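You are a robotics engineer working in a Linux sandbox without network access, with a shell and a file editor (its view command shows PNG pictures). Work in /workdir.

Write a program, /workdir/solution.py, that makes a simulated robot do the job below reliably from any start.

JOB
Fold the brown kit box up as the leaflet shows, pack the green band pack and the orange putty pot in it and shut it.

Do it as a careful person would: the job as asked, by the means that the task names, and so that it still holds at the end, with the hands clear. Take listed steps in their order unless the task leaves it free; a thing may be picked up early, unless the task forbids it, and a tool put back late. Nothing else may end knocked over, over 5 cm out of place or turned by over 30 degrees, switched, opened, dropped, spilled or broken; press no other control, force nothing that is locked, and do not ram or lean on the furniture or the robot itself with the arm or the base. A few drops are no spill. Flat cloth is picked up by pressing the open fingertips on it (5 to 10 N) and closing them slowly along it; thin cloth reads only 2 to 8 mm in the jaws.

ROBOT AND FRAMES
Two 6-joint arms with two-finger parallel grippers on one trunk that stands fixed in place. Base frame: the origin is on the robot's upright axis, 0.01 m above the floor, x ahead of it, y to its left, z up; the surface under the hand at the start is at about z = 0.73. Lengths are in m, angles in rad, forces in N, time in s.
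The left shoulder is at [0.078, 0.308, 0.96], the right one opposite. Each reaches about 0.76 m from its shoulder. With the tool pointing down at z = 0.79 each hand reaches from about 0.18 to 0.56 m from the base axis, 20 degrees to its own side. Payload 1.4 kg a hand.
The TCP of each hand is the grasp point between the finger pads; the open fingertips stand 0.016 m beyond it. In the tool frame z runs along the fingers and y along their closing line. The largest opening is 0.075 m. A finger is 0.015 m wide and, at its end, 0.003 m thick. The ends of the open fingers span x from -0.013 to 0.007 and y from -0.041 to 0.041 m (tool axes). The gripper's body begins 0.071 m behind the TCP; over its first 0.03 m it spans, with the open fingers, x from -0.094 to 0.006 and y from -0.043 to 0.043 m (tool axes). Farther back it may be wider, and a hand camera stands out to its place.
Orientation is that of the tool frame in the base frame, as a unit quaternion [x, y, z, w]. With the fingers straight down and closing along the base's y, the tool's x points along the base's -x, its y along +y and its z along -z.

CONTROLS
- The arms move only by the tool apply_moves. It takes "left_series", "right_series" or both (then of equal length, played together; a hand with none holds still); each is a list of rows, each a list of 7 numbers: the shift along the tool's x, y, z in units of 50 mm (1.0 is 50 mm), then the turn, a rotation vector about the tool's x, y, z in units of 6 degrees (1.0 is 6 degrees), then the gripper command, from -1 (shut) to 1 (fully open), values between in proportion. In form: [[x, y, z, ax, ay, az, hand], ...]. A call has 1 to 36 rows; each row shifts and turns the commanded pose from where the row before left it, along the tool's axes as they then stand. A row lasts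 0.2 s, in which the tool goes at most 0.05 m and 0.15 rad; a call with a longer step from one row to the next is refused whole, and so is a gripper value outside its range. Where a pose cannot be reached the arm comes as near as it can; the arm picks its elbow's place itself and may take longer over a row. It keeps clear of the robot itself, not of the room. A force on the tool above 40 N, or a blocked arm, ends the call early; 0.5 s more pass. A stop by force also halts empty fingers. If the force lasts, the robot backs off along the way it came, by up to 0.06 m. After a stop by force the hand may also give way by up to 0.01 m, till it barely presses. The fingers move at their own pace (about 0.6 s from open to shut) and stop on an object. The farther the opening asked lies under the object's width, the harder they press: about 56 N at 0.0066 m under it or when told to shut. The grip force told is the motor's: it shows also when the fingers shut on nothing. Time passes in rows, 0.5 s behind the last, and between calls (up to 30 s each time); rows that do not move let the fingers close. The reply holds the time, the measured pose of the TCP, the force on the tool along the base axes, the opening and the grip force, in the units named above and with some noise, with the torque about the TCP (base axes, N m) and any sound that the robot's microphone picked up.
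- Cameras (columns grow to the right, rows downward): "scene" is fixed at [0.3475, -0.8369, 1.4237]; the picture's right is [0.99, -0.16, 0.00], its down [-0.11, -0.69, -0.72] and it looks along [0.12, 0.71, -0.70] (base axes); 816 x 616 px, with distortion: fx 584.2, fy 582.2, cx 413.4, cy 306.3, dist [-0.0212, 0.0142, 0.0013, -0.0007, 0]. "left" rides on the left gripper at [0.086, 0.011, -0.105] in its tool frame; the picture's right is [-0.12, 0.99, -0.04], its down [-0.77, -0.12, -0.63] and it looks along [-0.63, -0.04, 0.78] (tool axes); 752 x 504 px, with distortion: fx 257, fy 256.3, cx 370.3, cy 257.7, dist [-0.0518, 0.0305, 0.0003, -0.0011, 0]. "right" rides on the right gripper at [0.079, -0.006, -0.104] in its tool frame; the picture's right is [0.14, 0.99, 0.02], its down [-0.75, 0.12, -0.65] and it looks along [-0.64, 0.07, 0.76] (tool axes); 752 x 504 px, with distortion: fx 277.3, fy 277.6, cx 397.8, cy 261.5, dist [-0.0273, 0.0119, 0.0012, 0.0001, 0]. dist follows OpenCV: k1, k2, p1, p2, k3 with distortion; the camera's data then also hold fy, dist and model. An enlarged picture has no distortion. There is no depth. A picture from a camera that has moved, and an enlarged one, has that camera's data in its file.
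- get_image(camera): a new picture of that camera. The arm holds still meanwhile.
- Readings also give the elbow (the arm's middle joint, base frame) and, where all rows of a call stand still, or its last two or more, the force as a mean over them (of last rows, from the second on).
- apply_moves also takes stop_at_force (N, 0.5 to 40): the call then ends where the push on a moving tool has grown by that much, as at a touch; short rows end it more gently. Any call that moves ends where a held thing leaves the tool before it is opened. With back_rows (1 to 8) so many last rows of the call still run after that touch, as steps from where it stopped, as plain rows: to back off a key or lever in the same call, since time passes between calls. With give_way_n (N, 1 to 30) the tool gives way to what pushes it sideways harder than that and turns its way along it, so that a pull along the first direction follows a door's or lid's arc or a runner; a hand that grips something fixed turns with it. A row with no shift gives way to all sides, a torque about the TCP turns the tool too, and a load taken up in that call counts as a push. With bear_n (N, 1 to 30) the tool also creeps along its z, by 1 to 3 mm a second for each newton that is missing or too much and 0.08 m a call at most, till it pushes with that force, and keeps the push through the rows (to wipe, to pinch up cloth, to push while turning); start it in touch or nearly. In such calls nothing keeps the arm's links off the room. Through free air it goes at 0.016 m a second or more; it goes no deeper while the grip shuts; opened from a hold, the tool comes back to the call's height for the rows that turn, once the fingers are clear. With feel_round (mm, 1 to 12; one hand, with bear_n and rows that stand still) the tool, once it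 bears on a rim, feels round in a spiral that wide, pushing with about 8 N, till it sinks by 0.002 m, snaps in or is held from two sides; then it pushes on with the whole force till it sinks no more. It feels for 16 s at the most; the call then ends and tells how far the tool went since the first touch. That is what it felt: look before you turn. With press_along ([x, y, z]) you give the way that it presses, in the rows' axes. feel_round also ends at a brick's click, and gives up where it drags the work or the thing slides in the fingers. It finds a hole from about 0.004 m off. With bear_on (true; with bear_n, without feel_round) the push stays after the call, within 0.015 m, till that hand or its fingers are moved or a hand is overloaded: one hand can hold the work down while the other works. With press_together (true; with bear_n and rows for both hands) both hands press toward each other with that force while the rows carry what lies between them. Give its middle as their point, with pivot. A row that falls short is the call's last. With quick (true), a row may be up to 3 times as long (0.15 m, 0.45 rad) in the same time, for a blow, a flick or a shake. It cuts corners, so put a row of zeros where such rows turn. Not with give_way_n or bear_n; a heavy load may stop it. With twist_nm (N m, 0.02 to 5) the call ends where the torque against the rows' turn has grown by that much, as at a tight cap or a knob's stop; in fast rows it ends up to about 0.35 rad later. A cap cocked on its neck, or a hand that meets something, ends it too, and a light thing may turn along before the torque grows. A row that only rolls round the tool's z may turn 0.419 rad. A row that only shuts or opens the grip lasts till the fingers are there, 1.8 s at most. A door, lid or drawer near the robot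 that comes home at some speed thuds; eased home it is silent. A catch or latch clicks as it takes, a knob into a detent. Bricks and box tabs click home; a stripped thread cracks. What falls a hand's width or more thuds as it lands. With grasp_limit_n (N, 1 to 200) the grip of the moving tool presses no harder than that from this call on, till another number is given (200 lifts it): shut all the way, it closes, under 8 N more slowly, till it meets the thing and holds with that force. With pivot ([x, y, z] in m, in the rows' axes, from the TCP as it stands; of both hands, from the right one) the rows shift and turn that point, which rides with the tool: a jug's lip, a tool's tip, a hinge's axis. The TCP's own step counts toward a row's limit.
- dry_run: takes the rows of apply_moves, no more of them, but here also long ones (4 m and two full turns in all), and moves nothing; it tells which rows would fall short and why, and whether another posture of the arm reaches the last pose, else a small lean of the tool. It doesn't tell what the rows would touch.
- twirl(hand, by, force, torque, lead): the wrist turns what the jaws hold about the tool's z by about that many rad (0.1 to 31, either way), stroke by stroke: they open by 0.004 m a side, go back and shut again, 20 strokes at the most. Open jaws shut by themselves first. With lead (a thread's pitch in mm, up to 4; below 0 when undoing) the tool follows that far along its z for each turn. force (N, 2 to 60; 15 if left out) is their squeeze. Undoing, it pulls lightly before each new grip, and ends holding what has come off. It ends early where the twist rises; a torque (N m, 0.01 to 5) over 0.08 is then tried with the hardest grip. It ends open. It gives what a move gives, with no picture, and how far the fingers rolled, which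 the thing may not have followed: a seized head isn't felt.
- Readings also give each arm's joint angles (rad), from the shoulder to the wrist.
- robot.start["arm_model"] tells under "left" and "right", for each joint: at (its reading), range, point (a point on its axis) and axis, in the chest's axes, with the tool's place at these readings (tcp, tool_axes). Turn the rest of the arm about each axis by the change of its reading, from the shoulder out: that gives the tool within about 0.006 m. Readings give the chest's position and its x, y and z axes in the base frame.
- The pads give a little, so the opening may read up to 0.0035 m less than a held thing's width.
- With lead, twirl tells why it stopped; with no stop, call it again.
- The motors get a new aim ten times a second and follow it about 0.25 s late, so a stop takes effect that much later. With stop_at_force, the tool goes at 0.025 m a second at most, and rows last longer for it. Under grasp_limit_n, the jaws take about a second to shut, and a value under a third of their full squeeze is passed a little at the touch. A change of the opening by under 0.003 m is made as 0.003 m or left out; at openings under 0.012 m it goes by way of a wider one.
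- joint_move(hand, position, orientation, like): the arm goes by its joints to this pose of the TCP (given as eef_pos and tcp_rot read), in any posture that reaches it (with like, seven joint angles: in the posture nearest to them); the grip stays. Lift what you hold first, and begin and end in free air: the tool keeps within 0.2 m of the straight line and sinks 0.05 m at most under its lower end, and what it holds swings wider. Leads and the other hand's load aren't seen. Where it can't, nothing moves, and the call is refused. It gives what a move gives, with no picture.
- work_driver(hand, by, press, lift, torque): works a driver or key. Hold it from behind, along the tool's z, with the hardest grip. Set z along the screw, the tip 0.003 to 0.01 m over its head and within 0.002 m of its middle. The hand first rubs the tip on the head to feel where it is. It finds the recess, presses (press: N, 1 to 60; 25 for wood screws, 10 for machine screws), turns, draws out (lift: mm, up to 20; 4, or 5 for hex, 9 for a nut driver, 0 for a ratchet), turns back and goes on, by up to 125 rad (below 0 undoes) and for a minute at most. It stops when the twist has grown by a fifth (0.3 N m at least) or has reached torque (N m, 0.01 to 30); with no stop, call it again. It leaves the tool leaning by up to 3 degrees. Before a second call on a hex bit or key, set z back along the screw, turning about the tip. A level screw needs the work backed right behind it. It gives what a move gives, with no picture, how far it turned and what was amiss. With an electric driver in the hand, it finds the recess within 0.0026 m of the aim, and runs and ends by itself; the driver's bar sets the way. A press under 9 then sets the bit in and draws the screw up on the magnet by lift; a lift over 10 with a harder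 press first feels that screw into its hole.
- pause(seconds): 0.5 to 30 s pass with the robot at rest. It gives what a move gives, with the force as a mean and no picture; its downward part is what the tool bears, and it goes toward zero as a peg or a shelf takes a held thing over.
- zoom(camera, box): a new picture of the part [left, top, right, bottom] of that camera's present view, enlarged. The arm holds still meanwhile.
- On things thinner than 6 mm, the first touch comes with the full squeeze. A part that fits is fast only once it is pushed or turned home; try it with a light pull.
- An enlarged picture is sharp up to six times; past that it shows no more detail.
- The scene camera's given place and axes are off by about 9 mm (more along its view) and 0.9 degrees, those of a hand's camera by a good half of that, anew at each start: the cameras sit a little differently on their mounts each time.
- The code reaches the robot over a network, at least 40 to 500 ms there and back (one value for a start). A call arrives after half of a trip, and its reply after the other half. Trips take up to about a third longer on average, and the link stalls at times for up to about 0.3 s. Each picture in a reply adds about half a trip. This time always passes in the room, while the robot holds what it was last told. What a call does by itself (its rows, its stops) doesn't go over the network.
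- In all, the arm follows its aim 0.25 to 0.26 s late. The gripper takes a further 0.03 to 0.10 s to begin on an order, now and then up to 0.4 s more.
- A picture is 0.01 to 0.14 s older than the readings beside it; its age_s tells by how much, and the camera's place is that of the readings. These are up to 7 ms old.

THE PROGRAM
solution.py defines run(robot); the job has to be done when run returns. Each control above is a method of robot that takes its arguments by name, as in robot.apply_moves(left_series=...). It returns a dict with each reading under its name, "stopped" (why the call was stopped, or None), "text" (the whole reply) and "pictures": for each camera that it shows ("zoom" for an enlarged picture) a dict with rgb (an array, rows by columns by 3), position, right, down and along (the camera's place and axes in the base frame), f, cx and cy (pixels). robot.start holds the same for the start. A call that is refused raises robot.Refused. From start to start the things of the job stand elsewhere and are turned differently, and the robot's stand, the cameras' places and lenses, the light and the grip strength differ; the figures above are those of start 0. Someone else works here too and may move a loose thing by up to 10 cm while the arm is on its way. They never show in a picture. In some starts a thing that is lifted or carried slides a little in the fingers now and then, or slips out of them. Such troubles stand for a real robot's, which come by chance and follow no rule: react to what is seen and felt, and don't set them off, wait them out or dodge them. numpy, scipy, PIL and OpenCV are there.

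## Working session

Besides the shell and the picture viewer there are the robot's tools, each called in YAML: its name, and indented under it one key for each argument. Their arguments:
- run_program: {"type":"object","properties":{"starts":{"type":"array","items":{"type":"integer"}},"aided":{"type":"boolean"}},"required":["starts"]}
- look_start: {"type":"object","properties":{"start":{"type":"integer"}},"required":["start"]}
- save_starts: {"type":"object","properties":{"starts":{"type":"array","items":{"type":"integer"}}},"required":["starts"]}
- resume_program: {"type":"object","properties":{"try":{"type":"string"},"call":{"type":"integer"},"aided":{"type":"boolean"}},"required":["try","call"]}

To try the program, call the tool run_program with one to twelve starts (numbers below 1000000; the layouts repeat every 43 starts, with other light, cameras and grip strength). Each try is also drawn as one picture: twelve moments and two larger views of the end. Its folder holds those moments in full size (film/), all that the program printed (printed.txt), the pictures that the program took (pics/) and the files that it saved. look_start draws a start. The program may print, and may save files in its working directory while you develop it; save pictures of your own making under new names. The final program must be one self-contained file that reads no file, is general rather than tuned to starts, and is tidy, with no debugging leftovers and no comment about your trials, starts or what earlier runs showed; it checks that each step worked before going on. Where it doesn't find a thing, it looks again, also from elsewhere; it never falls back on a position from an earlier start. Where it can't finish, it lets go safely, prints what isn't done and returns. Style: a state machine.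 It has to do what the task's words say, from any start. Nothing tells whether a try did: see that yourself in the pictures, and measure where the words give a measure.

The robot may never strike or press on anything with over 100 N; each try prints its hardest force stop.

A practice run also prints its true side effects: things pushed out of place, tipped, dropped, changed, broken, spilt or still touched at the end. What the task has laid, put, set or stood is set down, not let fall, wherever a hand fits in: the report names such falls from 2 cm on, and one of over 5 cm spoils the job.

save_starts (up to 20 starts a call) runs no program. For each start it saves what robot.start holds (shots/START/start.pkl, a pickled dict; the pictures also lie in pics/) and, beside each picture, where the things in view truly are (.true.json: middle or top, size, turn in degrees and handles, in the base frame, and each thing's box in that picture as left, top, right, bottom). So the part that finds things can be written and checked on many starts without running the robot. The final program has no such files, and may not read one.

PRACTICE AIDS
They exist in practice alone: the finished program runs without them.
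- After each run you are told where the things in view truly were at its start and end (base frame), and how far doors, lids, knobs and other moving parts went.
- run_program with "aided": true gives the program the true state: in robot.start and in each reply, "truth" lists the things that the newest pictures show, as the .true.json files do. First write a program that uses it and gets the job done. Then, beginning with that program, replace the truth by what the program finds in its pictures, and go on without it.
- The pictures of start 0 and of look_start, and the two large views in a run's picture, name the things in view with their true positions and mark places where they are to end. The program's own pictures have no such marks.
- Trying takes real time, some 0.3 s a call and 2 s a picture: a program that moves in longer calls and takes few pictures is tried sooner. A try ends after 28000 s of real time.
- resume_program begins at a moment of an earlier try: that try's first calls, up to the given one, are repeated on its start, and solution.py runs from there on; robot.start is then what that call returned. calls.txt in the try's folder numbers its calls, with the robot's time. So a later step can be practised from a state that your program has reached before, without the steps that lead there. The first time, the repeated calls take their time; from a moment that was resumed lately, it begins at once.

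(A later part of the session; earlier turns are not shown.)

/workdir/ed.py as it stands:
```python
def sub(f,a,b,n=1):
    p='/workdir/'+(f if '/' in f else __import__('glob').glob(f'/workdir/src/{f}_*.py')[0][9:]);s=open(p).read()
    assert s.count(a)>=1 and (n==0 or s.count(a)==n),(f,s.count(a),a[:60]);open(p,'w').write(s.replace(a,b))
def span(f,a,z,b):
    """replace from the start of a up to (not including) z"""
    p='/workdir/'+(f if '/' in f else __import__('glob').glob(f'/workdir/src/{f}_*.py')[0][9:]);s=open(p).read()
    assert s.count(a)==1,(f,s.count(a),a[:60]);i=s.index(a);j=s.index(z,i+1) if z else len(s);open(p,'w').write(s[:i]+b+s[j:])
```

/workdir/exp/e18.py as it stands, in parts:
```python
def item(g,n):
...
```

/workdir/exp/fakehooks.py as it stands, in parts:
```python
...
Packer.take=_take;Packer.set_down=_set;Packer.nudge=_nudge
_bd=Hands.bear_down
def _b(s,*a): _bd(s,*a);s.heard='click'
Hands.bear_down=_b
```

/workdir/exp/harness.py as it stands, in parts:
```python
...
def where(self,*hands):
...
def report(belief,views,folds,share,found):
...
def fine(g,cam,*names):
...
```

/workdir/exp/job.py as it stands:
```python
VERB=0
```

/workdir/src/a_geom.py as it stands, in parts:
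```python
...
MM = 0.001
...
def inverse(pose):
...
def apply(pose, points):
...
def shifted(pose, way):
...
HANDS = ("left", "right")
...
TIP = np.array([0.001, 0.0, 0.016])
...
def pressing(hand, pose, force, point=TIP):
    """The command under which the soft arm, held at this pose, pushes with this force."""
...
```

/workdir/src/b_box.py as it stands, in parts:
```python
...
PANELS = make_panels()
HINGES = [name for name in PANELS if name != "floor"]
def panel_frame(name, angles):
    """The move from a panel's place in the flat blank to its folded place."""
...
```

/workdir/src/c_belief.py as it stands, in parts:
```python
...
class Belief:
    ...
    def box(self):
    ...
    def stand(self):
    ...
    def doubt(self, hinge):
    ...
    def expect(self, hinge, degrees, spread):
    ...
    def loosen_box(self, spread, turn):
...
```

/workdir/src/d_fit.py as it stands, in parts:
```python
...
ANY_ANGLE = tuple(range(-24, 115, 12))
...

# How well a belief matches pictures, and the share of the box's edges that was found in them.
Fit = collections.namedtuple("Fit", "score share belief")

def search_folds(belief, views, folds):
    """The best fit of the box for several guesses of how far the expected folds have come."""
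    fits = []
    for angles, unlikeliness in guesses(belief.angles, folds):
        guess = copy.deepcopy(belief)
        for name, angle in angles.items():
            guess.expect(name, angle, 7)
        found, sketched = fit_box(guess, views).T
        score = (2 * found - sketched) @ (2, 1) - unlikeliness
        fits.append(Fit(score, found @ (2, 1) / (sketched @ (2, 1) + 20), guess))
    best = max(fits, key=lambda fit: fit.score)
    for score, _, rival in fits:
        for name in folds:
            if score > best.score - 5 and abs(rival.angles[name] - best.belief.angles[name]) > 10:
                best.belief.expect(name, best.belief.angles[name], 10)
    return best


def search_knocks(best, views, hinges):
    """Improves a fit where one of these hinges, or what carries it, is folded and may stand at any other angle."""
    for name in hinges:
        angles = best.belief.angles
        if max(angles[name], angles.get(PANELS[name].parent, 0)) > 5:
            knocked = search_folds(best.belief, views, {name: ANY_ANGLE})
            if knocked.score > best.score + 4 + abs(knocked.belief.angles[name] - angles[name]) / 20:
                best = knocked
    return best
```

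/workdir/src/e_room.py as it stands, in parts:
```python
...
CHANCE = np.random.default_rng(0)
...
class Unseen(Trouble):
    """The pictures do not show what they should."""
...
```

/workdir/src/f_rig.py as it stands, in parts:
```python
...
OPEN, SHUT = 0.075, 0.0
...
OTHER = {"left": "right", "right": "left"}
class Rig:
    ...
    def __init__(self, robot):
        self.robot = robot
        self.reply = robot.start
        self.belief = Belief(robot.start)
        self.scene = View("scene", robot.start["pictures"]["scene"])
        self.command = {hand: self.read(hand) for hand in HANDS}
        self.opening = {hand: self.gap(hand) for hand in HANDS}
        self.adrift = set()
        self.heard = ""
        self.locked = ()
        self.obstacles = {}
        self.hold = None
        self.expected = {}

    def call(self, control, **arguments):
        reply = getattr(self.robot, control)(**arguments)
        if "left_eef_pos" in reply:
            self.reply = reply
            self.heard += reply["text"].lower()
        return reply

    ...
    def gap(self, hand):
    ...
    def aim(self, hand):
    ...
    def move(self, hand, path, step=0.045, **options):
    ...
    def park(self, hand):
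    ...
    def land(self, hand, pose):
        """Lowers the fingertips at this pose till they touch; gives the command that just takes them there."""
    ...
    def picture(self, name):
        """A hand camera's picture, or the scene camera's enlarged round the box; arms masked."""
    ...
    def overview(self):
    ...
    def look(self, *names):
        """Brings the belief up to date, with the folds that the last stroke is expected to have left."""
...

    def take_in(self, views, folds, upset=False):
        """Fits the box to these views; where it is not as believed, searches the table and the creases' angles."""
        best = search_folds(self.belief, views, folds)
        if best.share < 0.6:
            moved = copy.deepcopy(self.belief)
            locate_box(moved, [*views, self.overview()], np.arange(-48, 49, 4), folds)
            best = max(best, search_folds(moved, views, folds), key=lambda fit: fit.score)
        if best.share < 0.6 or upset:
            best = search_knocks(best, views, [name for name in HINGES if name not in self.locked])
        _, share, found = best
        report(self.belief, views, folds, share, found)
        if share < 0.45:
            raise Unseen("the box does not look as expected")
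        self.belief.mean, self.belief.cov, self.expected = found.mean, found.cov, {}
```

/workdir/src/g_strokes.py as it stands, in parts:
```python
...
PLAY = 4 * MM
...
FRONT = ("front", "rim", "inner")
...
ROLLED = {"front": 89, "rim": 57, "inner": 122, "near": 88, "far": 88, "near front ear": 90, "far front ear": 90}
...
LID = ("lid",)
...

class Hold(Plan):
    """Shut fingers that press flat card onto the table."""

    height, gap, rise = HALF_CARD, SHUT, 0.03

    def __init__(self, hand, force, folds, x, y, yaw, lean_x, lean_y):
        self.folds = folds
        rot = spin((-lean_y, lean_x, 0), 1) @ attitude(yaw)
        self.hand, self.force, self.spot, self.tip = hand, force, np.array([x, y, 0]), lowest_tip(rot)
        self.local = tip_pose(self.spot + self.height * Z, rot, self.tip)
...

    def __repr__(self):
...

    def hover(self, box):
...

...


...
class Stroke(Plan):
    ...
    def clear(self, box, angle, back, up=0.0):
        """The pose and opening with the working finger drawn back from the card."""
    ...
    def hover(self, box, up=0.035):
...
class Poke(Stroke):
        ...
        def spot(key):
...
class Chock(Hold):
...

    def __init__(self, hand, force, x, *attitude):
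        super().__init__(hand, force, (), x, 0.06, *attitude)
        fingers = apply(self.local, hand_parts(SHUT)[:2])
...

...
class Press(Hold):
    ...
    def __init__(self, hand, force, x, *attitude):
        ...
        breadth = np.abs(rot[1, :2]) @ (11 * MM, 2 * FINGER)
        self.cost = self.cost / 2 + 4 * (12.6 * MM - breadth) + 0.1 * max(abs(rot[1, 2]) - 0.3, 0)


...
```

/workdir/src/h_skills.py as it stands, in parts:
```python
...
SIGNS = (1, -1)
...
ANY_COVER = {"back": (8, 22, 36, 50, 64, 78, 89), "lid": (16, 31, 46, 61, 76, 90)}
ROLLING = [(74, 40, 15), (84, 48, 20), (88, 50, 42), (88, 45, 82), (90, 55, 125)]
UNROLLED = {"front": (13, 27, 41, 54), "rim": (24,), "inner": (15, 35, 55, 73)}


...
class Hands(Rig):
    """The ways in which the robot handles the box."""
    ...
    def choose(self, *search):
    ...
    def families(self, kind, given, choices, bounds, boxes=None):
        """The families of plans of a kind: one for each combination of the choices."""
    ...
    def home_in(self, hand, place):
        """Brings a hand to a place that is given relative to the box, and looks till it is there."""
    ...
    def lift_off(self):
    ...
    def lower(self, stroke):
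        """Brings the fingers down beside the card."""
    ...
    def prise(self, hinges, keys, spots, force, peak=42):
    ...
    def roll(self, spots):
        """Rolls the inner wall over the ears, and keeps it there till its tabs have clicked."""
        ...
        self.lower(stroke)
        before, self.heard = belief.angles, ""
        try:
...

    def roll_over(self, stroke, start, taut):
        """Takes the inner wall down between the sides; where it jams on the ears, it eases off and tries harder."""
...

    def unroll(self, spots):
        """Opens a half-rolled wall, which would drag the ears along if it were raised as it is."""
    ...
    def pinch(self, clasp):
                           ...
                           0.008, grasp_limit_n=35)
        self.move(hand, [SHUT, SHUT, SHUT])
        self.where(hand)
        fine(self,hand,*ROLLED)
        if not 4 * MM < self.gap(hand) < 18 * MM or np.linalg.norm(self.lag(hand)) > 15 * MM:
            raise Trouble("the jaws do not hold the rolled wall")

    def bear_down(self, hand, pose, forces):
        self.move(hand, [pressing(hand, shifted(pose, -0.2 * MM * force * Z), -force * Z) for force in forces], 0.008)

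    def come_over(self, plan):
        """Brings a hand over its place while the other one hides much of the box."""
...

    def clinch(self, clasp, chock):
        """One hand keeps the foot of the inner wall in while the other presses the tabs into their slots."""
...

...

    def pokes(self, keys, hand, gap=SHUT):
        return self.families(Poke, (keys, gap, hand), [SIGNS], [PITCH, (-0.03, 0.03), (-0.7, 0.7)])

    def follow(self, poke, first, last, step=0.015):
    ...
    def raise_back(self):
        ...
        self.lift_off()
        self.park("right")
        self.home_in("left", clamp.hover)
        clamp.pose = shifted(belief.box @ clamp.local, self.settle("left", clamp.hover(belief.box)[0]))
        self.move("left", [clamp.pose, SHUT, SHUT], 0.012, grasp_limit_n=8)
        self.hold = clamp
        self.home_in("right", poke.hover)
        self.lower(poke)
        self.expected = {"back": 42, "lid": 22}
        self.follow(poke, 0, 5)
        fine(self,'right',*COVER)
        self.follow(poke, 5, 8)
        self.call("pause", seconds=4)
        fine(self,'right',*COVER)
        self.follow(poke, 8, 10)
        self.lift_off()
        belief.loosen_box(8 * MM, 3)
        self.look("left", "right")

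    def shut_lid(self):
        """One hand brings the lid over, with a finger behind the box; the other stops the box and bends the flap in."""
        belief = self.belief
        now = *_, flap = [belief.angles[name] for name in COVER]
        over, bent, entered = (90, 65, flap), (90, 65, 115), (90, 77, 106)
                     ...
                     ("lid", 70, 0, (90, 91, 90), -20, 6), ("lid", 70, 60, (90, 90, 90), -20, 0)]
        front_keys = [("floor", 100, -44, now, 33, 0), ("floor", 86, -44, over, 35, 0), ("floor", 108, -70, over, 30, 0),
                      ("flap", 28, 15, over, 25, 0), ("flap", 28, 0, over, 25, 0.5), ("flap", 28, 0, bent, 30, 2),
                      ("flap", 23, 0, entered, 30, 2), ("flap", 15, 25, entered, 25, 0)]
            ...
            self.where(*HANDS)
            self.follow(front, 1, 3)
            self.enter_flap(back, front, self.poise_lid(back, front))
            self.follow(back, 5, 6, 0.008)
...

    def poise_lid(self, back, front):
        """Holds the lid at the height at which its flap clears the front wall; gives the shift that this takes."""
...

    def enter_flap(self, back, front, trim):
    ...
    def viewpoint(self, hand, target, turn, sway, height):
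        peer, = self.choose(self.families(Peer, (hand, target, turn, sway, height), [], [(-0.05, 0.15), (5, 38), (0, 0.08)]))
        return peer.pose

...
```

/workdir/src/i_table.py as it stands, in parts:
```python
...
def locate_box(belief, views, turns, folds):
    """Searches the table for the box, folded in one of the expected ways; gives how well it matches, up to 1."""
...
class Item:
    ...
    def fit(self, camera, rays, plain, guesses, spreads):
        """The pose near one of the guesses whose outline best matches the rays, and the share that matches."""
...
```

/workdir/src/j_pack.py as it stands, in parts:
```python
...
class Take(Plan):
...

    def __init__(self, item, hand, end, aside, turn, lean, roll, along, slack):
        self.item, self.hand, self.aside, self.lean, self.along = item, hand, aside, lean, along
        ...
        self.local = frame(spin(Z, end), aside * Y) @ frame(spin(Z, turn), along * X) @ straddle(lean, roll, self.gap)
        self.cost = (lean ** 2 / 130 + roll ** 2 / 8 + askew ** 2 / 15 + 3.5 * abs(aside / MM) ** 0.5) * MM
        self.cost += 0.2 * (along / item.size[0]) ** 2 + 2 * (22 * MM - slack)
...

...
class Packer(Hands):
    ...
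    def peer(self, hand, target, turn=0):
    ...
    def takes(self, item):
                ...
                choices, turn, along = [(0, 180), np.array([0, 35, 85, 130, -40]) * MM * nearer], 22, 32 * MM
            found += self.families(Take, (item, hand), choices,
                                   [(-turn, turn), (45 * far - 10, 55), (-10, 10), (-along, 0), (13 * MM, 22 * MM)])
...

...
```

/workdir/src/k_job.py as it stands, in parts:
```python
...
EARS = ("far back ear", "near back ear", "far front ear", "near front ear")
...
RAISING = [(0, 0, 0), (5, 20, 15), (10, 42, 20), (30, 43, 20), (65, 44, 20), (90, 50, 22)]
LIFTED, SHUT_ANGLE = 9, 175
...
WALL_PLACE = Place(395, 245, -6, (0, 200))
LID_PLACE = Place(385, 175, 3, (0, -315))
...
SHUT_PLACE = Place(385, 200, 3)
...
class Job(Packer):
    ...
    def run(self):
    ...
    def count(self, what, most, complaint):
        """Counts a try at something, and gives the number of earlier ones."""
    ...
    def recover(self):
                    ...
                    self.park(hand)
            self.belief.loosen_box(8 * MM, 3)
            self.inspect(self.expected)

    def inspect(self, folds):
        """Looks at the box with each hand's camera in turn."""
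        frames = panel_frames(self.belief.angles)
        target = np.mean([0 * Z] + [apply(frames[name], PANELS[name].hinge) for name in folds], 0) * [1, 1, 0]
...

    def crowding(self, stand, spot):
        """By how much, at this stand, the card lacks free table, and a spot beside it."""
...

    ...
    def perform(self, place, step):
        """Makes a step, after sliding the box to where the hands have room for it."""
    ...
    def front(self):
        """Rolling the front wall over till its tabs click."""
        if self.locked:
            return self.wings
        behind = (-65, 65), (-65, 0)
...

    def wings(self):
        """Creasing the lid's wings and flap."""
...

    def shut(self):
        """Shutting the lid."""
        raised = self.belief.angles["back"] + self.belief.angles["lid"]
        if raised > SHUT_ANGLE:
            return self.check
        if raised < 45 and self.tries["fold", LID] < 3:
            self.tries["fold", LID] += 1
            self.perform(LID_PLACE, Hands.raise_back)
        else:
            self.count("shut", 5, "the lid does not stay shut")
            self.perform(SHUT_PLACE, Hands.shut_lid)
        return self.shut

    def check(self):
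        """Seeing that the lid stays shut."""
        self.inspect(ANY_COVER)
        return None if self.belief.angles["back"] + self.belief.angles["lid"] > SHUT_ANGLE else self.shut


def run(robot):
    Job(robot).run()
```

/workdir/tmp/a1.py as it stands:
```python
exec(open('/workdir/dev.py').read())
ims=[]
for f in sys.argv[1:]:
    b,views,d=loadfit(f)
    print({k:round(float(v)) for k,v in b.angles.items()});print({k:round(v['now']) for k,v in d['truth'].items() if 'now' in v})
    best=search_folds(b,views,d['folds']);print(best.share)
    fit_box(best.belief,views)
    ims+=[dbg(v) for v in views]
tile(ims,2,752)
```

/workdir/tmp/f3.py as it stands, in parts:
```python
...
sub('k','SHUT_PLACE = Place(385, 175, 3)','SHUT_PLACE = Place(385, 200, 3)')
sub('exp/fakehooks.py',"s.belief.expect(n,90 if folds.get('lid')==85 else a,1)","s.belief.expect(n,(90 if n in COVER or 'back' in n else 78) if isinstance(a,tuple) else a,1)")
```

```bash
cd /workdir && W=170 ./B 085:2 651 732 -v | grep -v drive | sed -E 's/ tilt \[.*\]//' | tail -32; echo; W=170 ./B 085:13 668 780 -v | sed -E 's/ tilt \[.*\]//'
```

```text
#667 t1247.5 right tip [239.4 -40.5 10.8] lag [-1.8 0.2 8.8] F [4.1 0.4 7.7] gap 74.9 0.0
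#668 t1250.3 right tip [240.4 -39.7 17.5] lag [-0.7 1.1 4.3] F [-6.4 -3.1 0.2] gap 54.7 13.8 CK669
#669 roomiest 11.1 2 Put right 41,-3 y-2 l26 r0 [18.7 67.6 16.2]
#671 in hand 0.44 [-0.3 0.4 -5.1] [-0.1 0.1 0]
#671 fit r 0.70 [383 -66] 3 -1 -6 2 -1 
#674 t1261.6 right tip [42 -3.2 10.5] lag [-3.4 -1.5 4.1] F [-2 -2 2.3] gap 54.7 13.8
#676 item orang 1.0 [421 -67 736] 0 [419 -60 747] 179.0 0
#680 item green 0.72 [605 24 743] 116 [610 30 751] -65.0 0
#680 planned Take right green e0 s130 t-5 l20 r-1 a-0 g71
#680 planned Put right -34,7 y93 l16 r1 [38.6 14 6.9]
#680 planned Nudge left v17 t22 l37
#682 item green 1.0 [608 20 743] 116 [610 30 751] -65.0 0
#689 t1290.8 left tip [234 75.8 27.7] lag [-1.3 -2.8 6.5] F [-9.1 5.4 7.5] gap 0.0 41.0 CK691
#693 item green 0.31 [495 -29 733] 122 [503 -22 741] -66.0 0
#700 item green 0.53 [473 30 733] 117 [503 -22 741] -66.0 0
#702 item green 0.92 [507 -29 733] 106 [503 -22 741] -66.0 0
#702 planned Take right green e180 s35 t-1 l1 r0 a-1 g69
#702 planned Put right -33,-8 y92 l7 r0 [41.4 12.8 6.7]
#702 planned Nudge right v-1 t-23 l20
#704 item green 0.75 [505 -27 733] 115 [503 -22 741] -66.0 0
#711 t1335.1 right tip [130.2 34.5 17.8] lag [-0.3 -1.8 7.5] F [2.4 1.5 6.2] gap 0.0 36.3 CK712
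#715 item green 0.83 [482 -34 733] 99 [480 -30 741] -77.0 0
#715 planned Take right green e180 s0 t1 l1 r0 a0 g69
#715 planned Put right -33,-7 y92 l7 r1 [40.7 14.7 7.1]
#719 item green 1.0 [480 -35 733] 102 [480 -30 741] -77.0 0
#725 t1381.2 right tip [98.4 30.4 1.1] lag [-1.7 -1.1 8.9] F [-0.5 -1.4 6.9] gap 69.1 0.0
#726 t1387.4 right tip [98.6 30.6 5] lag [-1.5 -0.8 1.4] F [5.7 3.3 -0.4] gap 48.5 10.2 CK727
#727 roomiest 6.6 5 Put right -32,-8 y93 l7 r0 [41.7 12.4 6.6]
#729 in hand 1.0 [2.3 1.6 -4.8] [0.2 1.1 -0.1]
#730 fit r 0.00 [466 -123] -8 7 -67 -79 168 tilt5 back=108~6/36 nw=0~10/95
#730 TROUBLE the box does not look as expected
#731 roomiest 5.9 5 Put right -33,-7 y85 l5 r1 [37.5 14.2 6.6]

#669 item orang 1.0 [422 -26 741] 0 [418 -27 754] -53.0 0
#673 item green 0.47 [628 53 748] 131 [637 40 758] -50.0 0
#675 item green 0.78 [631 46 748] 132 [637 40 758] -50.0 0
#675 planned Take left green e180 s0 t15 l37 r2 a0 g75
#675 planned Put left -33,-5 y-96 l35 r-1 [36.5 17.8 6.6]
#677 item green 1.0 [632 46 748] 131 [637 40 758] -50.0 0
#684 t1254.4 left tip [254.3 52.7 10.3] lag [-0.1 -3.6 4.8] F [2.1 -0.1 9.8] gap 74.7 0.1
#685 t1257.2 left tip [258.2 51.1 16.9] lag [3.8 -5.2 4.4] F [7.7 -2.5 3.8] gap 50.0 8.4
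#686 released
#687 roomiest 6.1 4 Put left -32,-5 y-96 l35 r-1 [37.1 17.8 6.5]
#690 TROUBLE the green band pack has slipped out of the jaws
#699 fit lr 0.77 [385 -24] 3 1 1 -1 1 
#699 item green 1.0 [655 52 748] 163
#703 item green 0.78 [650 59 747] 164 [655 49 758] -17.0 0
#703 planned Take left green e180 s0 t-1 l39 r-0 a-4 g68
#703 planned Put left -33,-6 y-96 l35 r-1 [35.8 15.1 6.6]
#705 item green 1.0 [650 55 747] 163 [655 49 758] -17.0 0
#712 t1346.9 left tip [269.9 67.4 9.4] lag [-0.4 1.1 5.1] F [1.6 -1.4 7] gap 68.0 0.1
#713 t1349.5 left tip [271.2 66.9 14.6] lag [1 0.6 2.8] F [-9.7 4.4 0.8] gap 44.7 11.6 CK714
#714 roomiest 6.2 5 Put left -33,-6 y-96 l35 r-1 [36.3 15.2 6.7]
#716 in hand 0.64 [3.6 -0.1 -5.1] [0.4 8.2 0]
#716 fit l 0.69 [385 -23] 3 1 2 -1 1 
#719 t1361.6 left tip [-33.4 3 9.8] lag [-1.2 1.6 1] F [-1.7 0.7 5.1] gap 44.8 11.5
#721 item green 0.58 [348 -40 741] 85 [350 -23 751] -93.0 0
#723 item green 0.72 [347 -18 741] 89 [350 -23 751] -93.0 0 CK
#723 roomiest 18.0 1 Grip right near at0 f1 p-1 g0
#727 fit r 0.74 [385 -24] 3 -0 3 -1 1 
#728 t1405.2 right tip [-92.6 0.9 27] lag [-1 0.9 1] F [1.5 1.3 3] gap 2.3 33.2
#729 t1408.0 left tip [-94 505.3 246.3] lag [1.1 2.7 -0.6] F [4.4 2.2 1] gap 74.7 0.0
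#729 t1408.0 right tip [-95 -65.4 26.6] lag [-0.6 2.3 -1.4] F [2.3 4.3 -1.7] gap 2.3 32.9
#732 fit rs 0.81 [384 -89] 3 0 4 -1 1 
#732 planned Poke right lid at-0 f-1 p12 s-0.2 g75
#732 planned Poke left lid at-0 f-1 p-7 s0.0 g0
#736 fit l 0.71 [384 -90] 3 0 3 -1 1 
#742 fit r 0.90 [384 -90] 3 -0 3 -1 1 
#743 t1444.3 left tip [-0.9 87.9 37.9] lag [-0.6 1.8 -1.6] F [-4.3 3.6 1.4] gap 0.0 38.8
#743 t1444.3 right tip [-2.7 -52.3 65] lag [-2.1 -1.5 -0.3] F [-1.5 -1.9 -0.9] gap 75.0 0.1
#747 fit l 0.62 [384 -86] 2 -1 -1 -1 0 flap=16/21 fbe=24~10/93
#750 fit l 0.68 [384 -85] 3 -1 -0 -1 0 flap=75/-12
#752 A back=88 lid=74 flap=71
#754 A back=87 lid=84 flap=28
#757 fit lr 0.66 [381 -92] 3 -2 2 -1 1 back=83/83 lid=61/61 flap=46/21 fbe=24~9/89 CK
#757 roomiest -19.9 368 Grip right near at-47 f1 p-29 g0 ['0:-16 p2-lid', '1:-20 p0-lid', '2:-16 p2-lid', '3:-20 p0-lid']
#757 TROUBLE the hands have no room for the next step
#769 fit lr 0.12 [382 57] -2 14 86 -1 -1 back=84/66 flap=45/21 nw=-24~10/93 fbe=84~10/90
#769 TROUBLE the box does not look as expected
#778 fit lr 0.10 [379 -88] 13 11 -59 -1 14 back=77/65 flap=29/21 fbe=72~10/91 fw=36~10/98
#778 TROUBLE the box does not look as expected
```

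```bash
cd /workdir && grep -E "flap=|planned.*(flap|lid)" runs/085_start13/log.txt | sed -E 's/ \[[^]]*\]//g; s/ Hold.*//' | cut -c1-90 | head -30 | tr '\n' ';'; echo; grep -E "flap=|planned.*(flap|lid)" runs/085_start4/log.txt | sed -E 's/ \[[^]]*\]//g; s/ Hold.*//' | cut -c1-90 | tr '\n' ';';  rm -f tmp/m.png; python3 tmp/a1.py runs/085_start13/fit7{42,47,50,69}.pkl
```

```text
#511 planned Prise right flap at-24 f-1 p7 g40;#529 fit r 0.88 0 d 0  flap=13/14;#554 planned Push right flap at-4 f-1 p-2 g45;#579 fit r 0.74 0 d 0  flap=68/67;#590 planned Prise right lid at1 f-1 p3 g73;#620 planned Poke right lid at0 f-1 p7 s0.2 g0 Clamp left front at-24 f1 p-4 l4 g32;#732 planned Poke right lid at-0 f-1 p12 s-0.2 g75;#732 planned Poke left lid at-0 f-1 p-7 s0.0 g0;#747 fit l 0.62 2 d 0  flap=16/21 fbe=24~10/93;#750 fit l 0.68 3 d 0  flap=75/-12;#752 A back=88 lid=74 flap=71;#754 A back=87 lid=84 flap=28;#757 fit lr 0.66 3 d 1  back=83/83 lid=61/61 flap=46/21 fbe=24~9/89;#769 fit lr 0.12 -2 d -1  back=84/66 flap=45/21 nw=-24~10/93 fbe=84~10/90;#778 fit lr 0.10 13 d 14  back=77/65 flap=29/21 fbe=72~10/91 fw=36~10/98;#796 fit lr 0.16 -11 d -10  back=83/66 flap=47/21 fbe=24~9/91;#805 fit lr 0.20 -3 d -2  lid=70/57 flap=25/21 nbe=1~7/90 fbe=60~10/91;#814 fit lr 0.16 45 d 46  back=91/65 lid=62/57 flap=46/21 nw=10~7/93 fbe=96~10/91 fw=-3/98;
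#521 planned Prise right flap at24 f-1 p0 g55;#539 fit r 0.77 2 d 0  flap=14/14;#539 planned Push right flap at23 f-1 p3 g40;#553 fit r 0.76 2 d 0  flap=69/68;#563 planned Prise right lid at1 f-1 p-0 g63;#592 planned Poke right lid at0 f-1 p6 s-0.1 g0 Clamp left front at-15 f1 p-5 l5 g32;#666 planned Poke right lid at0 f-1 p9 s0.0 g75;#666 planned Poke left lid at0 f-1 p-10 s0.1 g0;#685 A back=89 lid=77 flap=96;#687 A back=88 lid=92 flap=88;#690 fit lr 0.78 -6 d 0  back=91/88 lid=88/92 flap=73/88;#697 fit lr 0.84 -6 d 0  back=88/88 lid=91/92 flap=73/88;{'front': 90, 'rim': 81, 'inner': 98, 'back': 39, 'lid': 18, 'flap': 68, 'near': 90, 'near front ear': 90, 'near back ear': 91, 'near wing': 93, 'far': 89, 'far front ear': 89, 'far back ear': 92, 'far wing': 99}
{'rim': 80, 'front': 90, 'inner': 99, 'lid': 18, 'far front ear': 90, 'near front ear': 90, 'flap': 67, 'near wing': 93, 'far wing': 98, 'far': 89, 'back': 40, 'near': 90}
0.8818018027653471
{'front': 90, 'rim': 81, 'inner': 98, 'back': 90, 'lid': 65, 'flap': 68, 'near': 90, 'near front ear': 90, 'near back ear': 91, 'near wing': 93, 'far': 89, 'far front ear': 89, 'far back ear': 92, 'far wing': 99}
{'flap': 21, 'lid': 56, 'back': 90, 'near back ear': 91, 'far back ear': 93, 'rim': 80, 'near wing': 93, 'far wing': 98, 'near': 90, 'inner': 99, 'front': 90, 'far': 89, 'far front ear': 90}
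0.5180150161412815
{'front': 90, 'rim': 81, 'inner': 98, 'back': 90, 'lid': 65, 'flap': 68, 'near': 90, 'near front ear': 89, 'near back ear': 91, 'near wing': 93, 'far': 89, 'far front ear': 89, 'far back ear': 24, 'far wing': 99}
{'flap': -12, 'back': 90, 'lid': 63, 'near back ear': 91, 'near wing': 93, 'rim': 80, 'far wing': 98, 'near': 90, 'far': 89, 'inner': 99, 'front': 90, 'far front ear': 90}
0.680943126299799
{'front': 89, 'rim': 81, 'inner': 98, 'back': 83, 'lid': 61, 'flap': 46, 'near': 90, 'near front ear': 89, 'near back ear': 91, 'near wing': 93, 'far': 89, 'far front ear': 89, 'far back ear': 24, 'far wing': 99}
{'flap': 21, 'lid': 57, 'near wing': 93, 'far wing': 98, 'rim': 80, 'inner': 99, 'front': 90, 'near': 90, 'near front ear': 90, 'near back ear': 90, 'far': 89, 'far front ear': 90, 'back': 66, 'far back ear': 90}
0.04925013736859997
```

View /workdir/tmp/m.png

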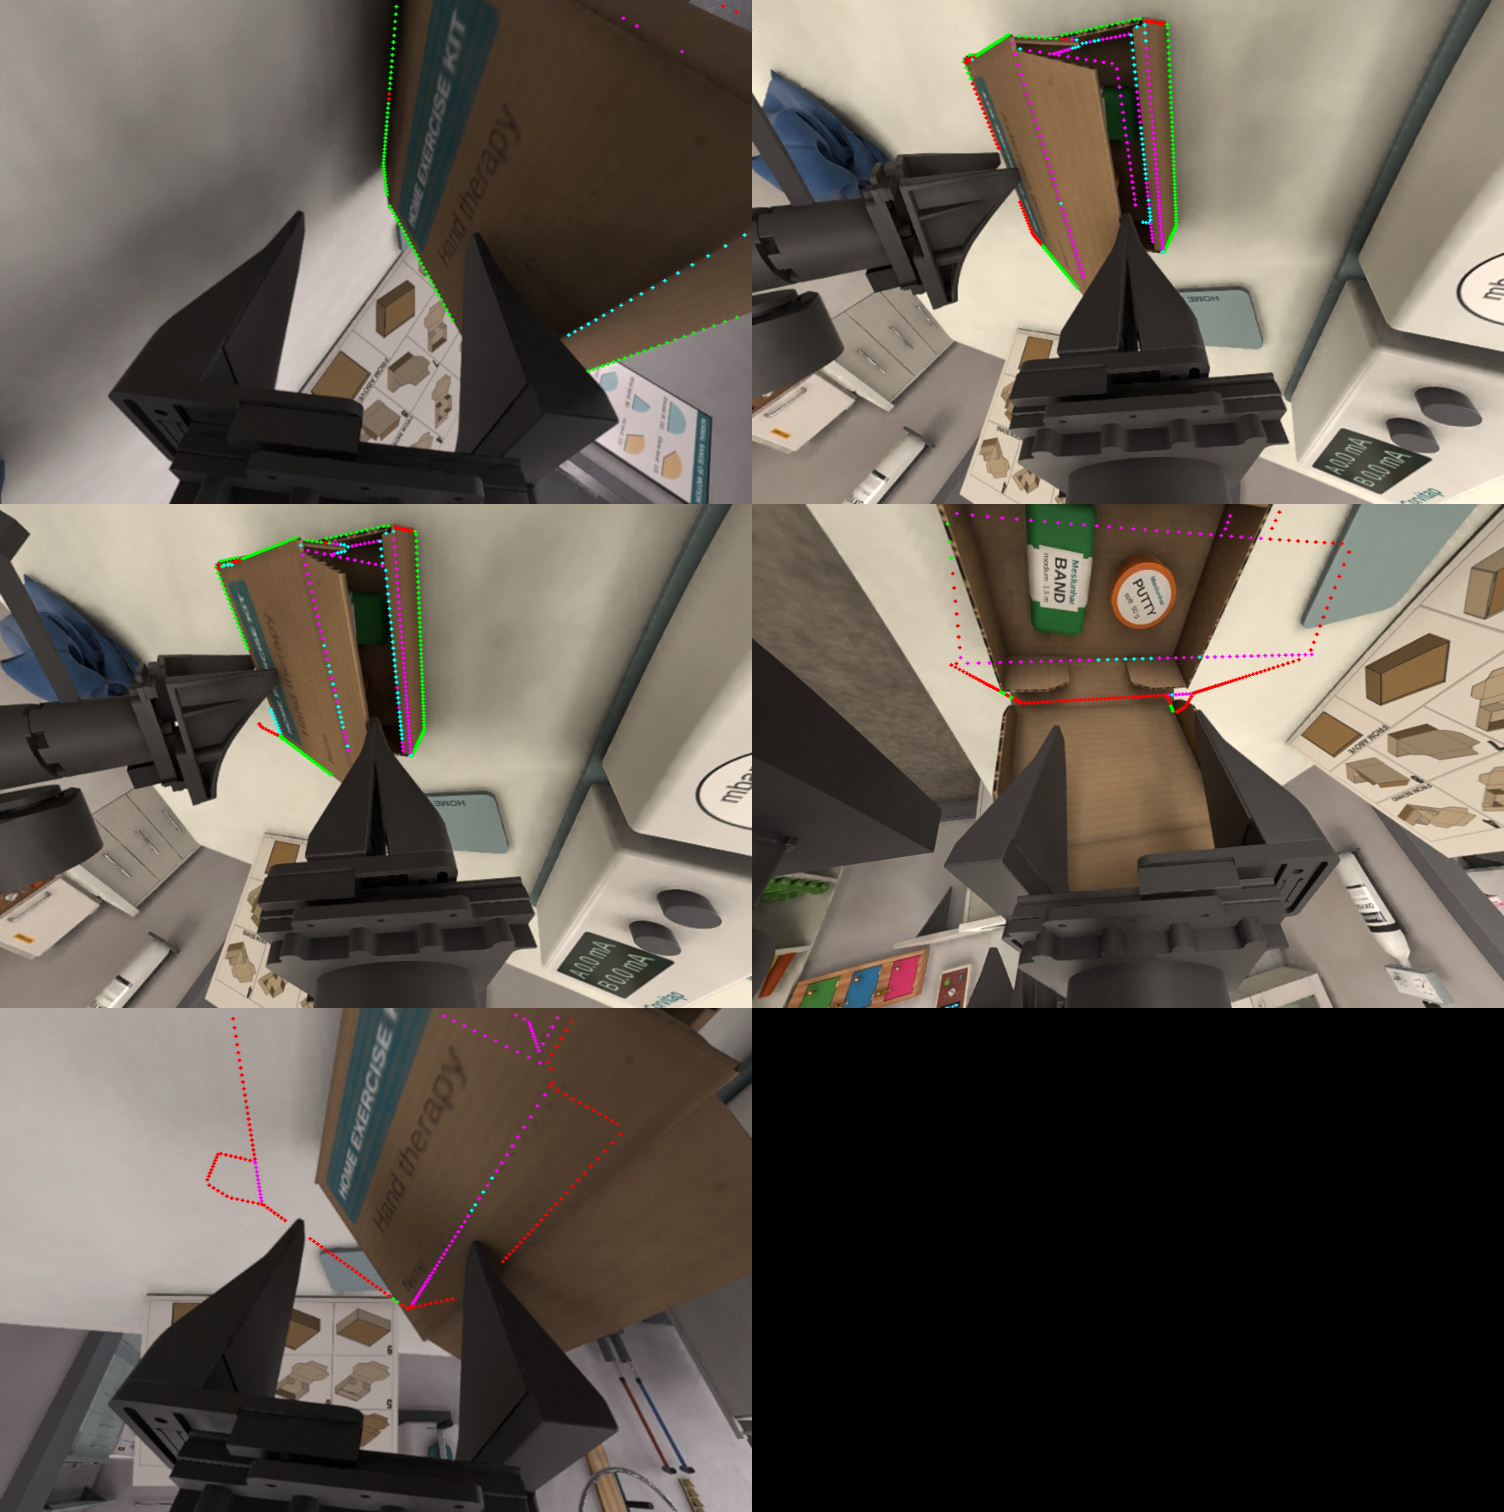

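```bash
cd /workdir && cat tmp/a1.py; sed -n 1,40p dev.py | cut -c1-220; rm -f tmp/m.png; python3 tmp/a1.py runs/085_start8/fit5{31,39}.pkl | grep -v '^{'
```

```text
exec(open('/workdir/dev.py').read())
ims=[]
for f in sys.argv[1:]:
    b,views,d=loadfit(f)
    print({k:round(float(v)) for k,v in b.angles.items()});print({k:round(v['now']) for k,v in d['truth'].items() if 'now' in v})
    best=search_folds(b,views,d['folds']);print(best.share)
    fit_box(best.belief,views)
    ims+=[dbg(v) for v in views]
tile(ims,2,752)
import glob,pickle,sys,json,time,os
for f in sorted(glob.glob('/workdir/src/[a-z]_*.py')): exec(compile(open(f).read(),f,'exec'))
np.set_printoptions(precision=2,suppress=True,linewidth=200)
def dbg(view,scale=1):
    im=view.rgb[...,::-1].copy();sk,miss,top,met=view.debug
    for p,f,m in zip(sk.pixels,sk.free,met):
        cv2.circle(im,tuple(int(round(x*16)) for x in p),20,((0,255,0) if f else (255,255,0)) if m else ((0,0,255) if f else (255,0,255)),-1,cv2.LINE_AA,4)
    return im
def tile(ims,cols=3,w=600,out='/workdir/tmp/m.png'):
    h=max(int(i.shape[0]*w/i.shape[1]) for i in ims);rows=(len(ims)+cols-1)//cols;M=np.zeros((rows*h,cols*w,3),'u1')
    for k,i in enumerate(ims):
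        i=cv2.resize(i,(w,int(i.shape[0]*w/i.shape[1])),interpolation=cv2.INTER_AREA);M[k//cols*h:k//cols*h+i.shape[0],k%cols*w:k%cols*w+w]=i
    cv2.imwrite(out,M)
def vset(d):
    v=View.__new__(View);d=dict(d);v.rgb=cv2.imdecode(d.pop('jpg'),1);v.hidden=cv2.imdecode(d.pop('hid'),0);v.__dict__.update(d);v.smooth=cv2.GaussianBlur(v.rgb.astype(np.float32),(0,0),0.8)+8;return v
def loadfit(f):
    d=pickle.load(open(f,'rb'));b=Belief.__new__(Belief);b.__dict__.update(d['belief']);return b,[vset(v) for v in d['views']],d
class _U(pickle.Unpickler):
    def persistent_load(s,p): return None if p[0]=='robot' else vset(p[1]) if p[0]=='view' else globals()[p[1]]
def loadck(f): return _U(open(f,'rb')).load()[0]
log=print
_h=open('/workdir/exp/harness.py').read();exec(_h[_h.index('def upgrade'):_h.index('_restore=')])
_lf=loadfit
def loadfit(f):
    b,v,d=_lf(f);return upgrade(b),v,d
0.5614325500919879
0.5808766318756196
```

View /workdir/tmp/m.png

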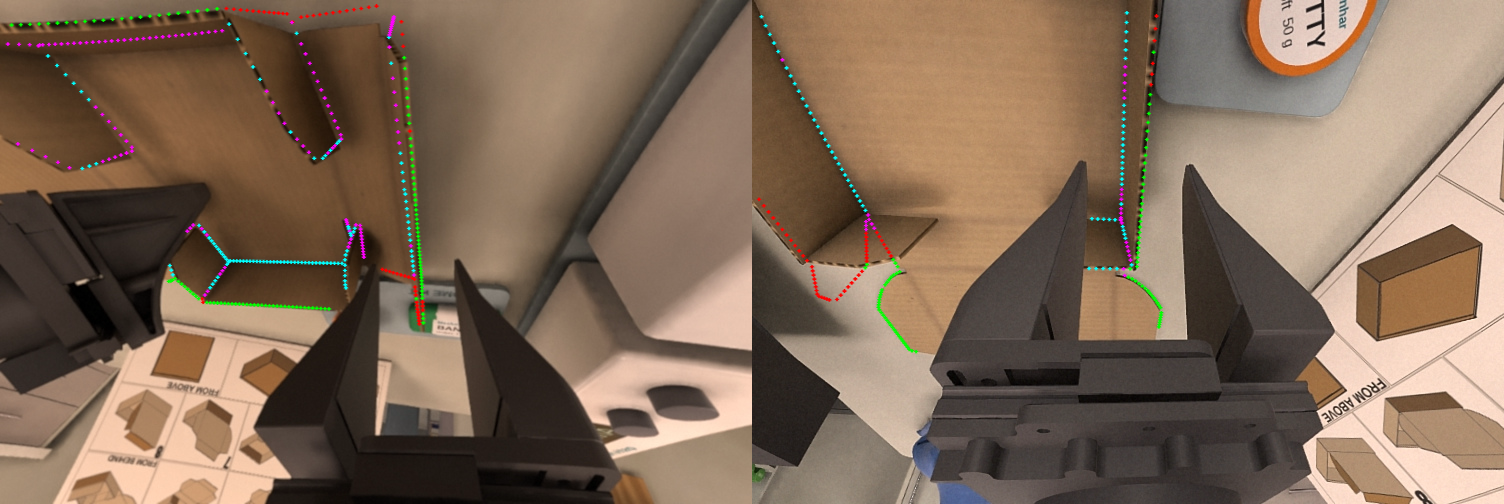

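```bash
cd /workdir && cat > tmp/f6.py <<'EOF'
from ed import *
# knocks
sub('d','''# How well a belief matches pictures, and the share of the box's edges that was found in them.
Fit = collections.namedtuple("Fit", "score share belief")''','''# How well a belief matches pictures, and the amount and share of the box's edges that was found in them.
Fit = collections.namedtuple("Fit", "score found share belief")''')
sub('d','Fit(score, found @ (2, 1) / (','Fit(score, found @ (2, 1), found @ (2, 1) / (')
sub('d','for score, _, rival in fits','for score, *_, rival in fits')
span('d','def search_knocks',None,'''def search_knocks(best, views, hinges):
    """Improves a fit where one of these hinges may stand at any other angle."""
    for name in hinges:
        knocked = search_folds(best.belief, views, {name: ANY_ANGLE})
        margin = 4 + abs(knocked.belief.angles[name] - best.belief.angles[name]) / 20
        if knocked.score > best.score + margin and knocked.found > best.found + margin / 2:
            best = knocked
    return best
''')
span('f','    def take_in(',None,'''    def take_in(self, views, folds, upset=False):
        """Fits the box to these views; where it is not as believed, searches the table and the creases' angles."""
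        angles = self.belief.angles
        raised = [name for name in HINGES if name not in self.locked and max(angles[name], angles.get(PANELS[name].parent, 0)) > 5]
        for name in raised if folds else ():
            self.belief.expect(name, angles[name], max(self.belief.doubt(name), 2.5))
        best = search_folds(self.belief, views, folds)
        if best.share < 0.6:
            moved = copy.deepcopy(self.belief)
            locate_box(moved, [*views, self.overview()], np.arange(-48, 49, 4), folds)
            best = max(best, search_folds(moved, views, folds), key=lambda fit: fit.score)
        if best.share < 0.6 or upset:
            best = search_knocks(best, views, raised)
        report(self.belief, views, folds, best.share, best.belief)
        if best.share < 0.45:
            raise Unseen("the box does not look as expected")
        self.belief.mean, self.belief.cov, self.expected = best.belief.mean, best.belief.cov, {}
''')
# click
sub('f','''        self.heard = ""
''','''        self.clicked = False
''')
sub('f','''            self.heard += reply["text"].lower()''','''            self.clicked |= bool(re.search("heard:.*click", reply["text"]))''')
sub('h','''"front": (13, 27, 41, 54), "rim": (24,), "inner": (15, 35, 55, 73)}''','''"front": (13, 27, 41, 54), "rim": (24,), "inner": (15, 35, 55, 73)}
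LET_GO = {"front": (27, 41, 54, 88), "rim": (35, 75), "inner": (20, 45, 68, 104)}''')
span('h','        before, self.heard = belief','    def roll_over','''        before = belief.angles
        try:
            self.roll_over(stroke, sum(now), np.clip(sum(taut), 150, 185))
            self.pinch(clasp)
            self.clinch(clasp, chock)
        finally:
            for name in ROLLED:
                belief.expect(name, before[name], 4)
            self.note_tabs()
        self.look(*HANDS)

    def note_tabs(self):
        """After a click the front of the box is finished; without one the wall may have sprung open."""
        self.expected = {} if self.clicked else LET_GO
        if self.clicked:
            self.locked = tuple(ROLLED)
            for name in ROLLED:
                self.belief.expect(name, {"rim": 81, "inner": 99}.get(name, 89.5), 0.5)

''')
sub('h','''        self.move(hand, [SHUT, SHUT, SHUT])
        self.where(hand)
        fine(self,hand,*ROLLED)
''','''        self.move(hand, [SHUT, SHUT, SHUT])
        self.where(hand)
        fine(self,hand,*ROLLED)
        if self.gap(hand) > 9.4 * MM:
            self.move(hand, [SHUT, SHUT, SHUT], grasp_limit_n=200)
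            self.where(hand)
            fine(self,hand,*ROLLED)
''')
span('h','    def clinch(self','    def pokes(','''    def presses(self, hands):
        return self.families(Press, (), [hands], [(-0.06, 0.06), (-180, 180), (-30, 30), (-10, 5)])

    def clinch(self, clasp, chock):
        """One hand keeps the foot of the inner wall in while the other presses the tabs into their slots."""
        belief, hand, other = self.belief, clasp.hand, chock.hand
        self.lift_off()
        self.come_over(chock)
        self.land(other, belief.box @ chock.local)
        onward = belief.box[:3, 1]
        seat = shifted(belief.box @ chock.local, (chock.slack + PLAY) * onward)

        def chocking(*forces):
            self.move(other, [pressing(other, seat, push * onward - down * Z, chock.tip) for push, down in forces], 0.006)

        chocking((4, 2), (6, 2), (6, chock.force), (3, chock.force))
        self.where(other)
        self.move(hand, [0.03, 0.03, shifted(self.aim(hand), 0.055 * Z)], 0.02, grasp_limit_n=200)
        belief.loosen_box(4 * MM, 2)
        press, _ = self.choose(self.presses([hand] * 2), self.families(Still, (other, self.pose(other)), [], []))
        self.come_over(press)
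        fine(self,hand,*FRONT)
        pose = self.land(hand, belief.box @ press.local)
        for push in (7, 9, 11, 12):
            self.bear_down(hand, pose, (6, 12, 20, press.force))
            self.where(hand, other)
            fine(self,hand,*FRONT)
            if not self.clicked:
                chocking((3, 0), (push, 0), (push, 5), (1, 5))
                fine(self,hand,*FRONT)
            if self.clicked:
                break
            self.bear_down(hand, pose, (10,))
            chocking((3, 0), (push, 0), (push, chock.force), (3, chock.force))
            fine(self,hand,*FRONT)
        self.move(other, [self.pose(other), shifted(chock.hover(belief.box)[0], -8 * MM * onward)], 0.008)
        self.move(hand, [pose, press.hover(belief.box)], 0.012)
        belief.loosen_box(5 * MM, 2)

    def press_home(self):
        """Presses on a rolled wall whose tabs stand in their slots but have not clicked."""
        press, = self.choose(self.presses(HANDS))
        hand, belief = press.hand, self.belief
        self.lift_off()
        self.park(OTHER[hand])
        self.home_in(hand, press.hover)
        pose = self.land(hand, belief.box @ press.local)
        try:
            self.bear_down(hand, pose, (6, 12, 20, press.force, 15, press.force + 2))
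            self.move(hand, [pose, press.hover(belief.box)], 0.012)
        finally:
            self.note_tabs()
        self.look(hand)

''')
sub('g','''    def __init__(self, hand, force, x, *attitude):
        super().__init__(hand, force, (), x, 0.075, *attitude)''','''    def __init__(self, hand, x, *attitude):
        super().__init__(hand, 27, (), x, 0.075, *attitude)''')
sub('g','''4 * (12.6 * MM - breadth) + 0.1 * max(abs(rot[1, 2]) - 0.3, 0)''','''4 * (12.6 * MM - breadth)''')
sub('g','''class Hold(Plan):''','''class Still(Plan):
    """A shut hand that stays where it is."""

    touching, cost = tuple(PANELS), 0

    def __init__(self, hand, pose):
        self.hand, self.pose = hand, pose

    def stands(self, box):
        return [(self.pose, SHUT, ())]


class Hold(Plan):''')
span('k','''        if self.locked:
            return self.wings''','    def wings','''        if self.clicked:
            self.note_tabs()
            return self.wings
        behind, angles = ((-65, 65), (-65, 0)), self.belief.angles
        rolled = sum(angles[name] for name in FRONT)
        if rolled > 245:
            self.count(("press", FRONT), 3, "the tabs do not click")
            self.perform(WALL_PLACE, Hands.press_home)
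        elif rolled > 120:
            self.count(("unroll", FRONT), 5, "the front wall does not open again")
            self.perform(WALL_PLACE, lambda hands: hands.unroll(behind))
        elif apply(panel_frame("inner", angles), PANELS["inner"].spot(PANELS["inner"].length))[2] < 9 * MM:
            force = 8 + self.count(("lift", FRONT), 6, "the front wall does not lift") / 2
            self.perform(WALL_PLACE, lambda hands: hands.prise(FRONT, RAISING, behind, force, 70))
        elif rolled < 56:
            self.count(("fold", FRONT), 6, "the front wall does not stay up")
            self.perform(WALL_PLACE, lambda hands: hands.push(FRONT, RAISING, behind, 140, 6))
        else:
            self.count(("roll", FRONT), 4, "the tabs do not click")
            self.perform(WALL_PLACE, lambda hands: hands.roll(((-65, 65), (-200, 0))))
        return self.front

''')
# takes keep to one side of the walls
sub('j','def __init__(self, item, hand, end, aside, turn, lean, roll, along, slack):','def __init__(self, item, box, hand, end, aside, turn, lean, roll, along, slack):')
sub('j','''        self.cost = (lean ** 2 / 130 + roll ** 2 / 8''','''        points = apply(self.local, [TIP + side * self.gap / 2 * Y for side in (0, *SIGNS)])
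        if aside:
            points = np.vstack([points, item.body + aside * Y])
        outside = (np.abs(apply(inverse(box) @ item.pose, points)) - PANELS["floor"].outline.max(0))[:, :2].max(1)
        self.spare = [(outside * np.sign(outside[0])).min() - (15 * MM if aside else 4 * MM)]
        self.cost = (lean ** 2 / 130 + roll ** 2 / 8''')
sub('j','self.families(Take, (item, hand), choices,','self.families(Take, (item, self.belief.box, hand), choices,')
# shutting
sub('h','''("floor", 108, -70, over, 30, 0),
                      ("flap", 28, 15''','''("floor", 118, -65, over, 30, 0),
                      ("flap", 28, 15''')
sub('h','''            self.follow(front, 1, 3)
''','''            self.move("left", aside, 0.015)
''')
span('h','''        self.park("right")
        self.home_in("left", front.hover)''','    def poise_lid','''        self.park("right")
        self.home_in("left", front.hover)
        self.lower(front)
        self.follow(front, 0, 1)
        self.home_in("right", back.hover)
        aside = [front.clear(belief.box, 2, 0, up) for up in (0, 0.085)]
        try:
            self.follow(back, 0, 4)
            self.where(*HANDS)
            self.move("left", aside, 0.015)
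            self.enter_flap(back, front, self.poise_lid(back, front))
            self.follow(back, 5, 6, 0.008)
            fine(self,'left',*COVER)
            self.follow(back, 6, 7, 0.01)
        finally:
            belief.loosen_box(8 * MM, 3)
            for name, angle in zip(COVER, (60, 45, flap)):
                belief.expect(name, angle, 5)
            self.move("left", aside[1:], 0.015)
            self.move("right", [back.clear(belief.box, number, 0, 0.02) for number in (3, 2, 0)], 0.015)

''')
sub('k','''            self.belief.loosen_box(8 * MM, 3)
            self.inspect(self.expected)
''','''            self.belief.loosen_box(8 * MM, 3)
            if self.tries["shut"]:
                self.inspect_lid()
            else:
                self.inspect(self.expected)
''')
sub('k','''    def crowding(self''','''    def inspect_lid(self):
        """Sees how far the lid is shut, with the hands clear of wherever it may stand."""
        swing = [apply(self.belief.box @ panel_frame(name, {**self.belief.angles, "back": back, "lid": lid}), PANELS[name].outline)
                 for name in COVER for back, lid in ((40, 20), (50, 40), (65, 55), (88, 65), (90, 90))]
        for hand in HANDS:
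            self.park(hand)
        views, turn = [self.picture("scene")], CHANCE.uniform(-25, 25)
        self.obstacles["lid"] = np.vstack(swing)
        try:
            for hand in HANDS:
                with contextlib.suppress(NoRoom):
                    views.append(self.peer(hand, self.belief.box[:3, 3], turn))
        finally:
            del self.obstacles["lid"]
        self.take_in(views, ANY_COVER)

    def crowding(self''')
span('k','    def shut(self):','def run(robot)','''    def shut(self):
        """Shutting the lid."""
        self.locked = tuple(ROLLED) + EARS
        if self.belief.angles["back"] + self.belief.angles["lid"] < 45 and self.tries["fold", LID] < 3:
            self.tries["fold", LID] += 1
            self.perform(LID_PLACE, Hands.raise_back)
            return self.shut
        self.count("shut", 5, "the lid does not stay shut")
        self.perform(SHUT_PLACE, Hands.shut_lid)
        return self.check

    def check(self):
        """Seeing that the lid stays shut."""
        self.inspect_lid()
        return None if self.belief.angles["back"] + self.belief.angles["lid"] > SHUT_ANGLE else self.shut


''')
sub('h','[(-0.05, 0.15), (5, 38), (0, 0.08)]','[(-0.05, 0.2), (5, 38), (0, 0.08)]')
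sub('exp/fakehooks.py',"s.heard='click'","s.clicked=True")
sub('exp/fakehooks.py',"_bd=Hands.bear_down","""_si=Still.__init__;_cl=Hands.clinch;_C=[0]
def _clinch(s,a,c): _C[0]=s.belief.box@shifted(c.local,np.array([-.01,.01,0]));_cl(s,a,c)
Hands.clinch=_clinch;Still.__init__=lambda s,h,p:_si(s,h,_C[0])
_bd=Hands.bear_down""")
EOF
PYTHONPATH=. python3 tmp/f6.py; grep -n "heard" src/*.py; ./mk exp/job.py; ./FK 4 8 10 14; grep -h -E "roomiest.*Still" tmp/fake{4,8,10,14}/log.txt | cut -c1-80;  for s in 4 8 10 14; do grep -E "Peer" tmp/fake$s/log.txt | tail -2; done
```

```text
src/f_rig.py:33:            self.clicked |= bool(re.search("heard:.*click", reply["text"]))
4 cpu50 t664 n281 short0 shifts2
   #230 roomiest -4.6 23 Hold left [-53. 75.] lean [-12. 3.] x [-0.6 -0.8] <sol.Still object at 0x7f81b891f610> [] ['0:-5 p8-near']
8 cpu165 t1191 n465 short0 shifts10
10 cpu111 t1167 n446 short0 shifts7
14 cpu132 t1044 n424 short0 shifts7
Tuck-r-far:4(2) Clasp-l-inner:0(1) 
Tuck-r-far:4(4) Tuck-l-near:2(2) Push-l-inner:7(3) Clasp-l-inner:0(6) Prise-r-near:3(4) Poke-r-lid:5(4) 
Prise-r-near:4(3) Tuck-r-far:8(2) Push-l-inner:2(1) Push-r-flap:1(1) Take-r-green:1(1) Take-r-green:1(1) Poke-r-lid:6(7) 
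Tuck-r-far:8(5) Tuck-l-near:5(2) Push-l-inner:1(1) Clasp-l-inner:2(3) Poke-r-lid:3(3) 
#230 roomiest -4.6 23 Hold left [-53.  75.] lean [-12.   3.] x [-0.6 -0.8] <sol.
#263 roomiest 4.2 18 Hold left [-33.  75.] lean [-16.   5.] x [-0.7 -0.7] <sol.S
#238 roomiest -2.5 19 Hold left [-60.  75.] lean [6. 5.] x [-0.7 -0.7] <sol.Stil
#243 roomiest 1.5 16 Hold left [-43.  75.] lean [-1.  5.] x [-0.6 -0.8] <sol.Sti
#235 roomiest 48.7 5 Peer
#237 roomiest 32.8 5 Peer
#459 roomiest 10.7 11 Peer
#463 roomiest 11.8 19 Peer
#440 roomiest 11.9 14 Peer
#444 roomiest 10.3 23 Peer
#418 roomiest 10.7 15 Peer
#422 roomiest 10.9 15 Peer
```

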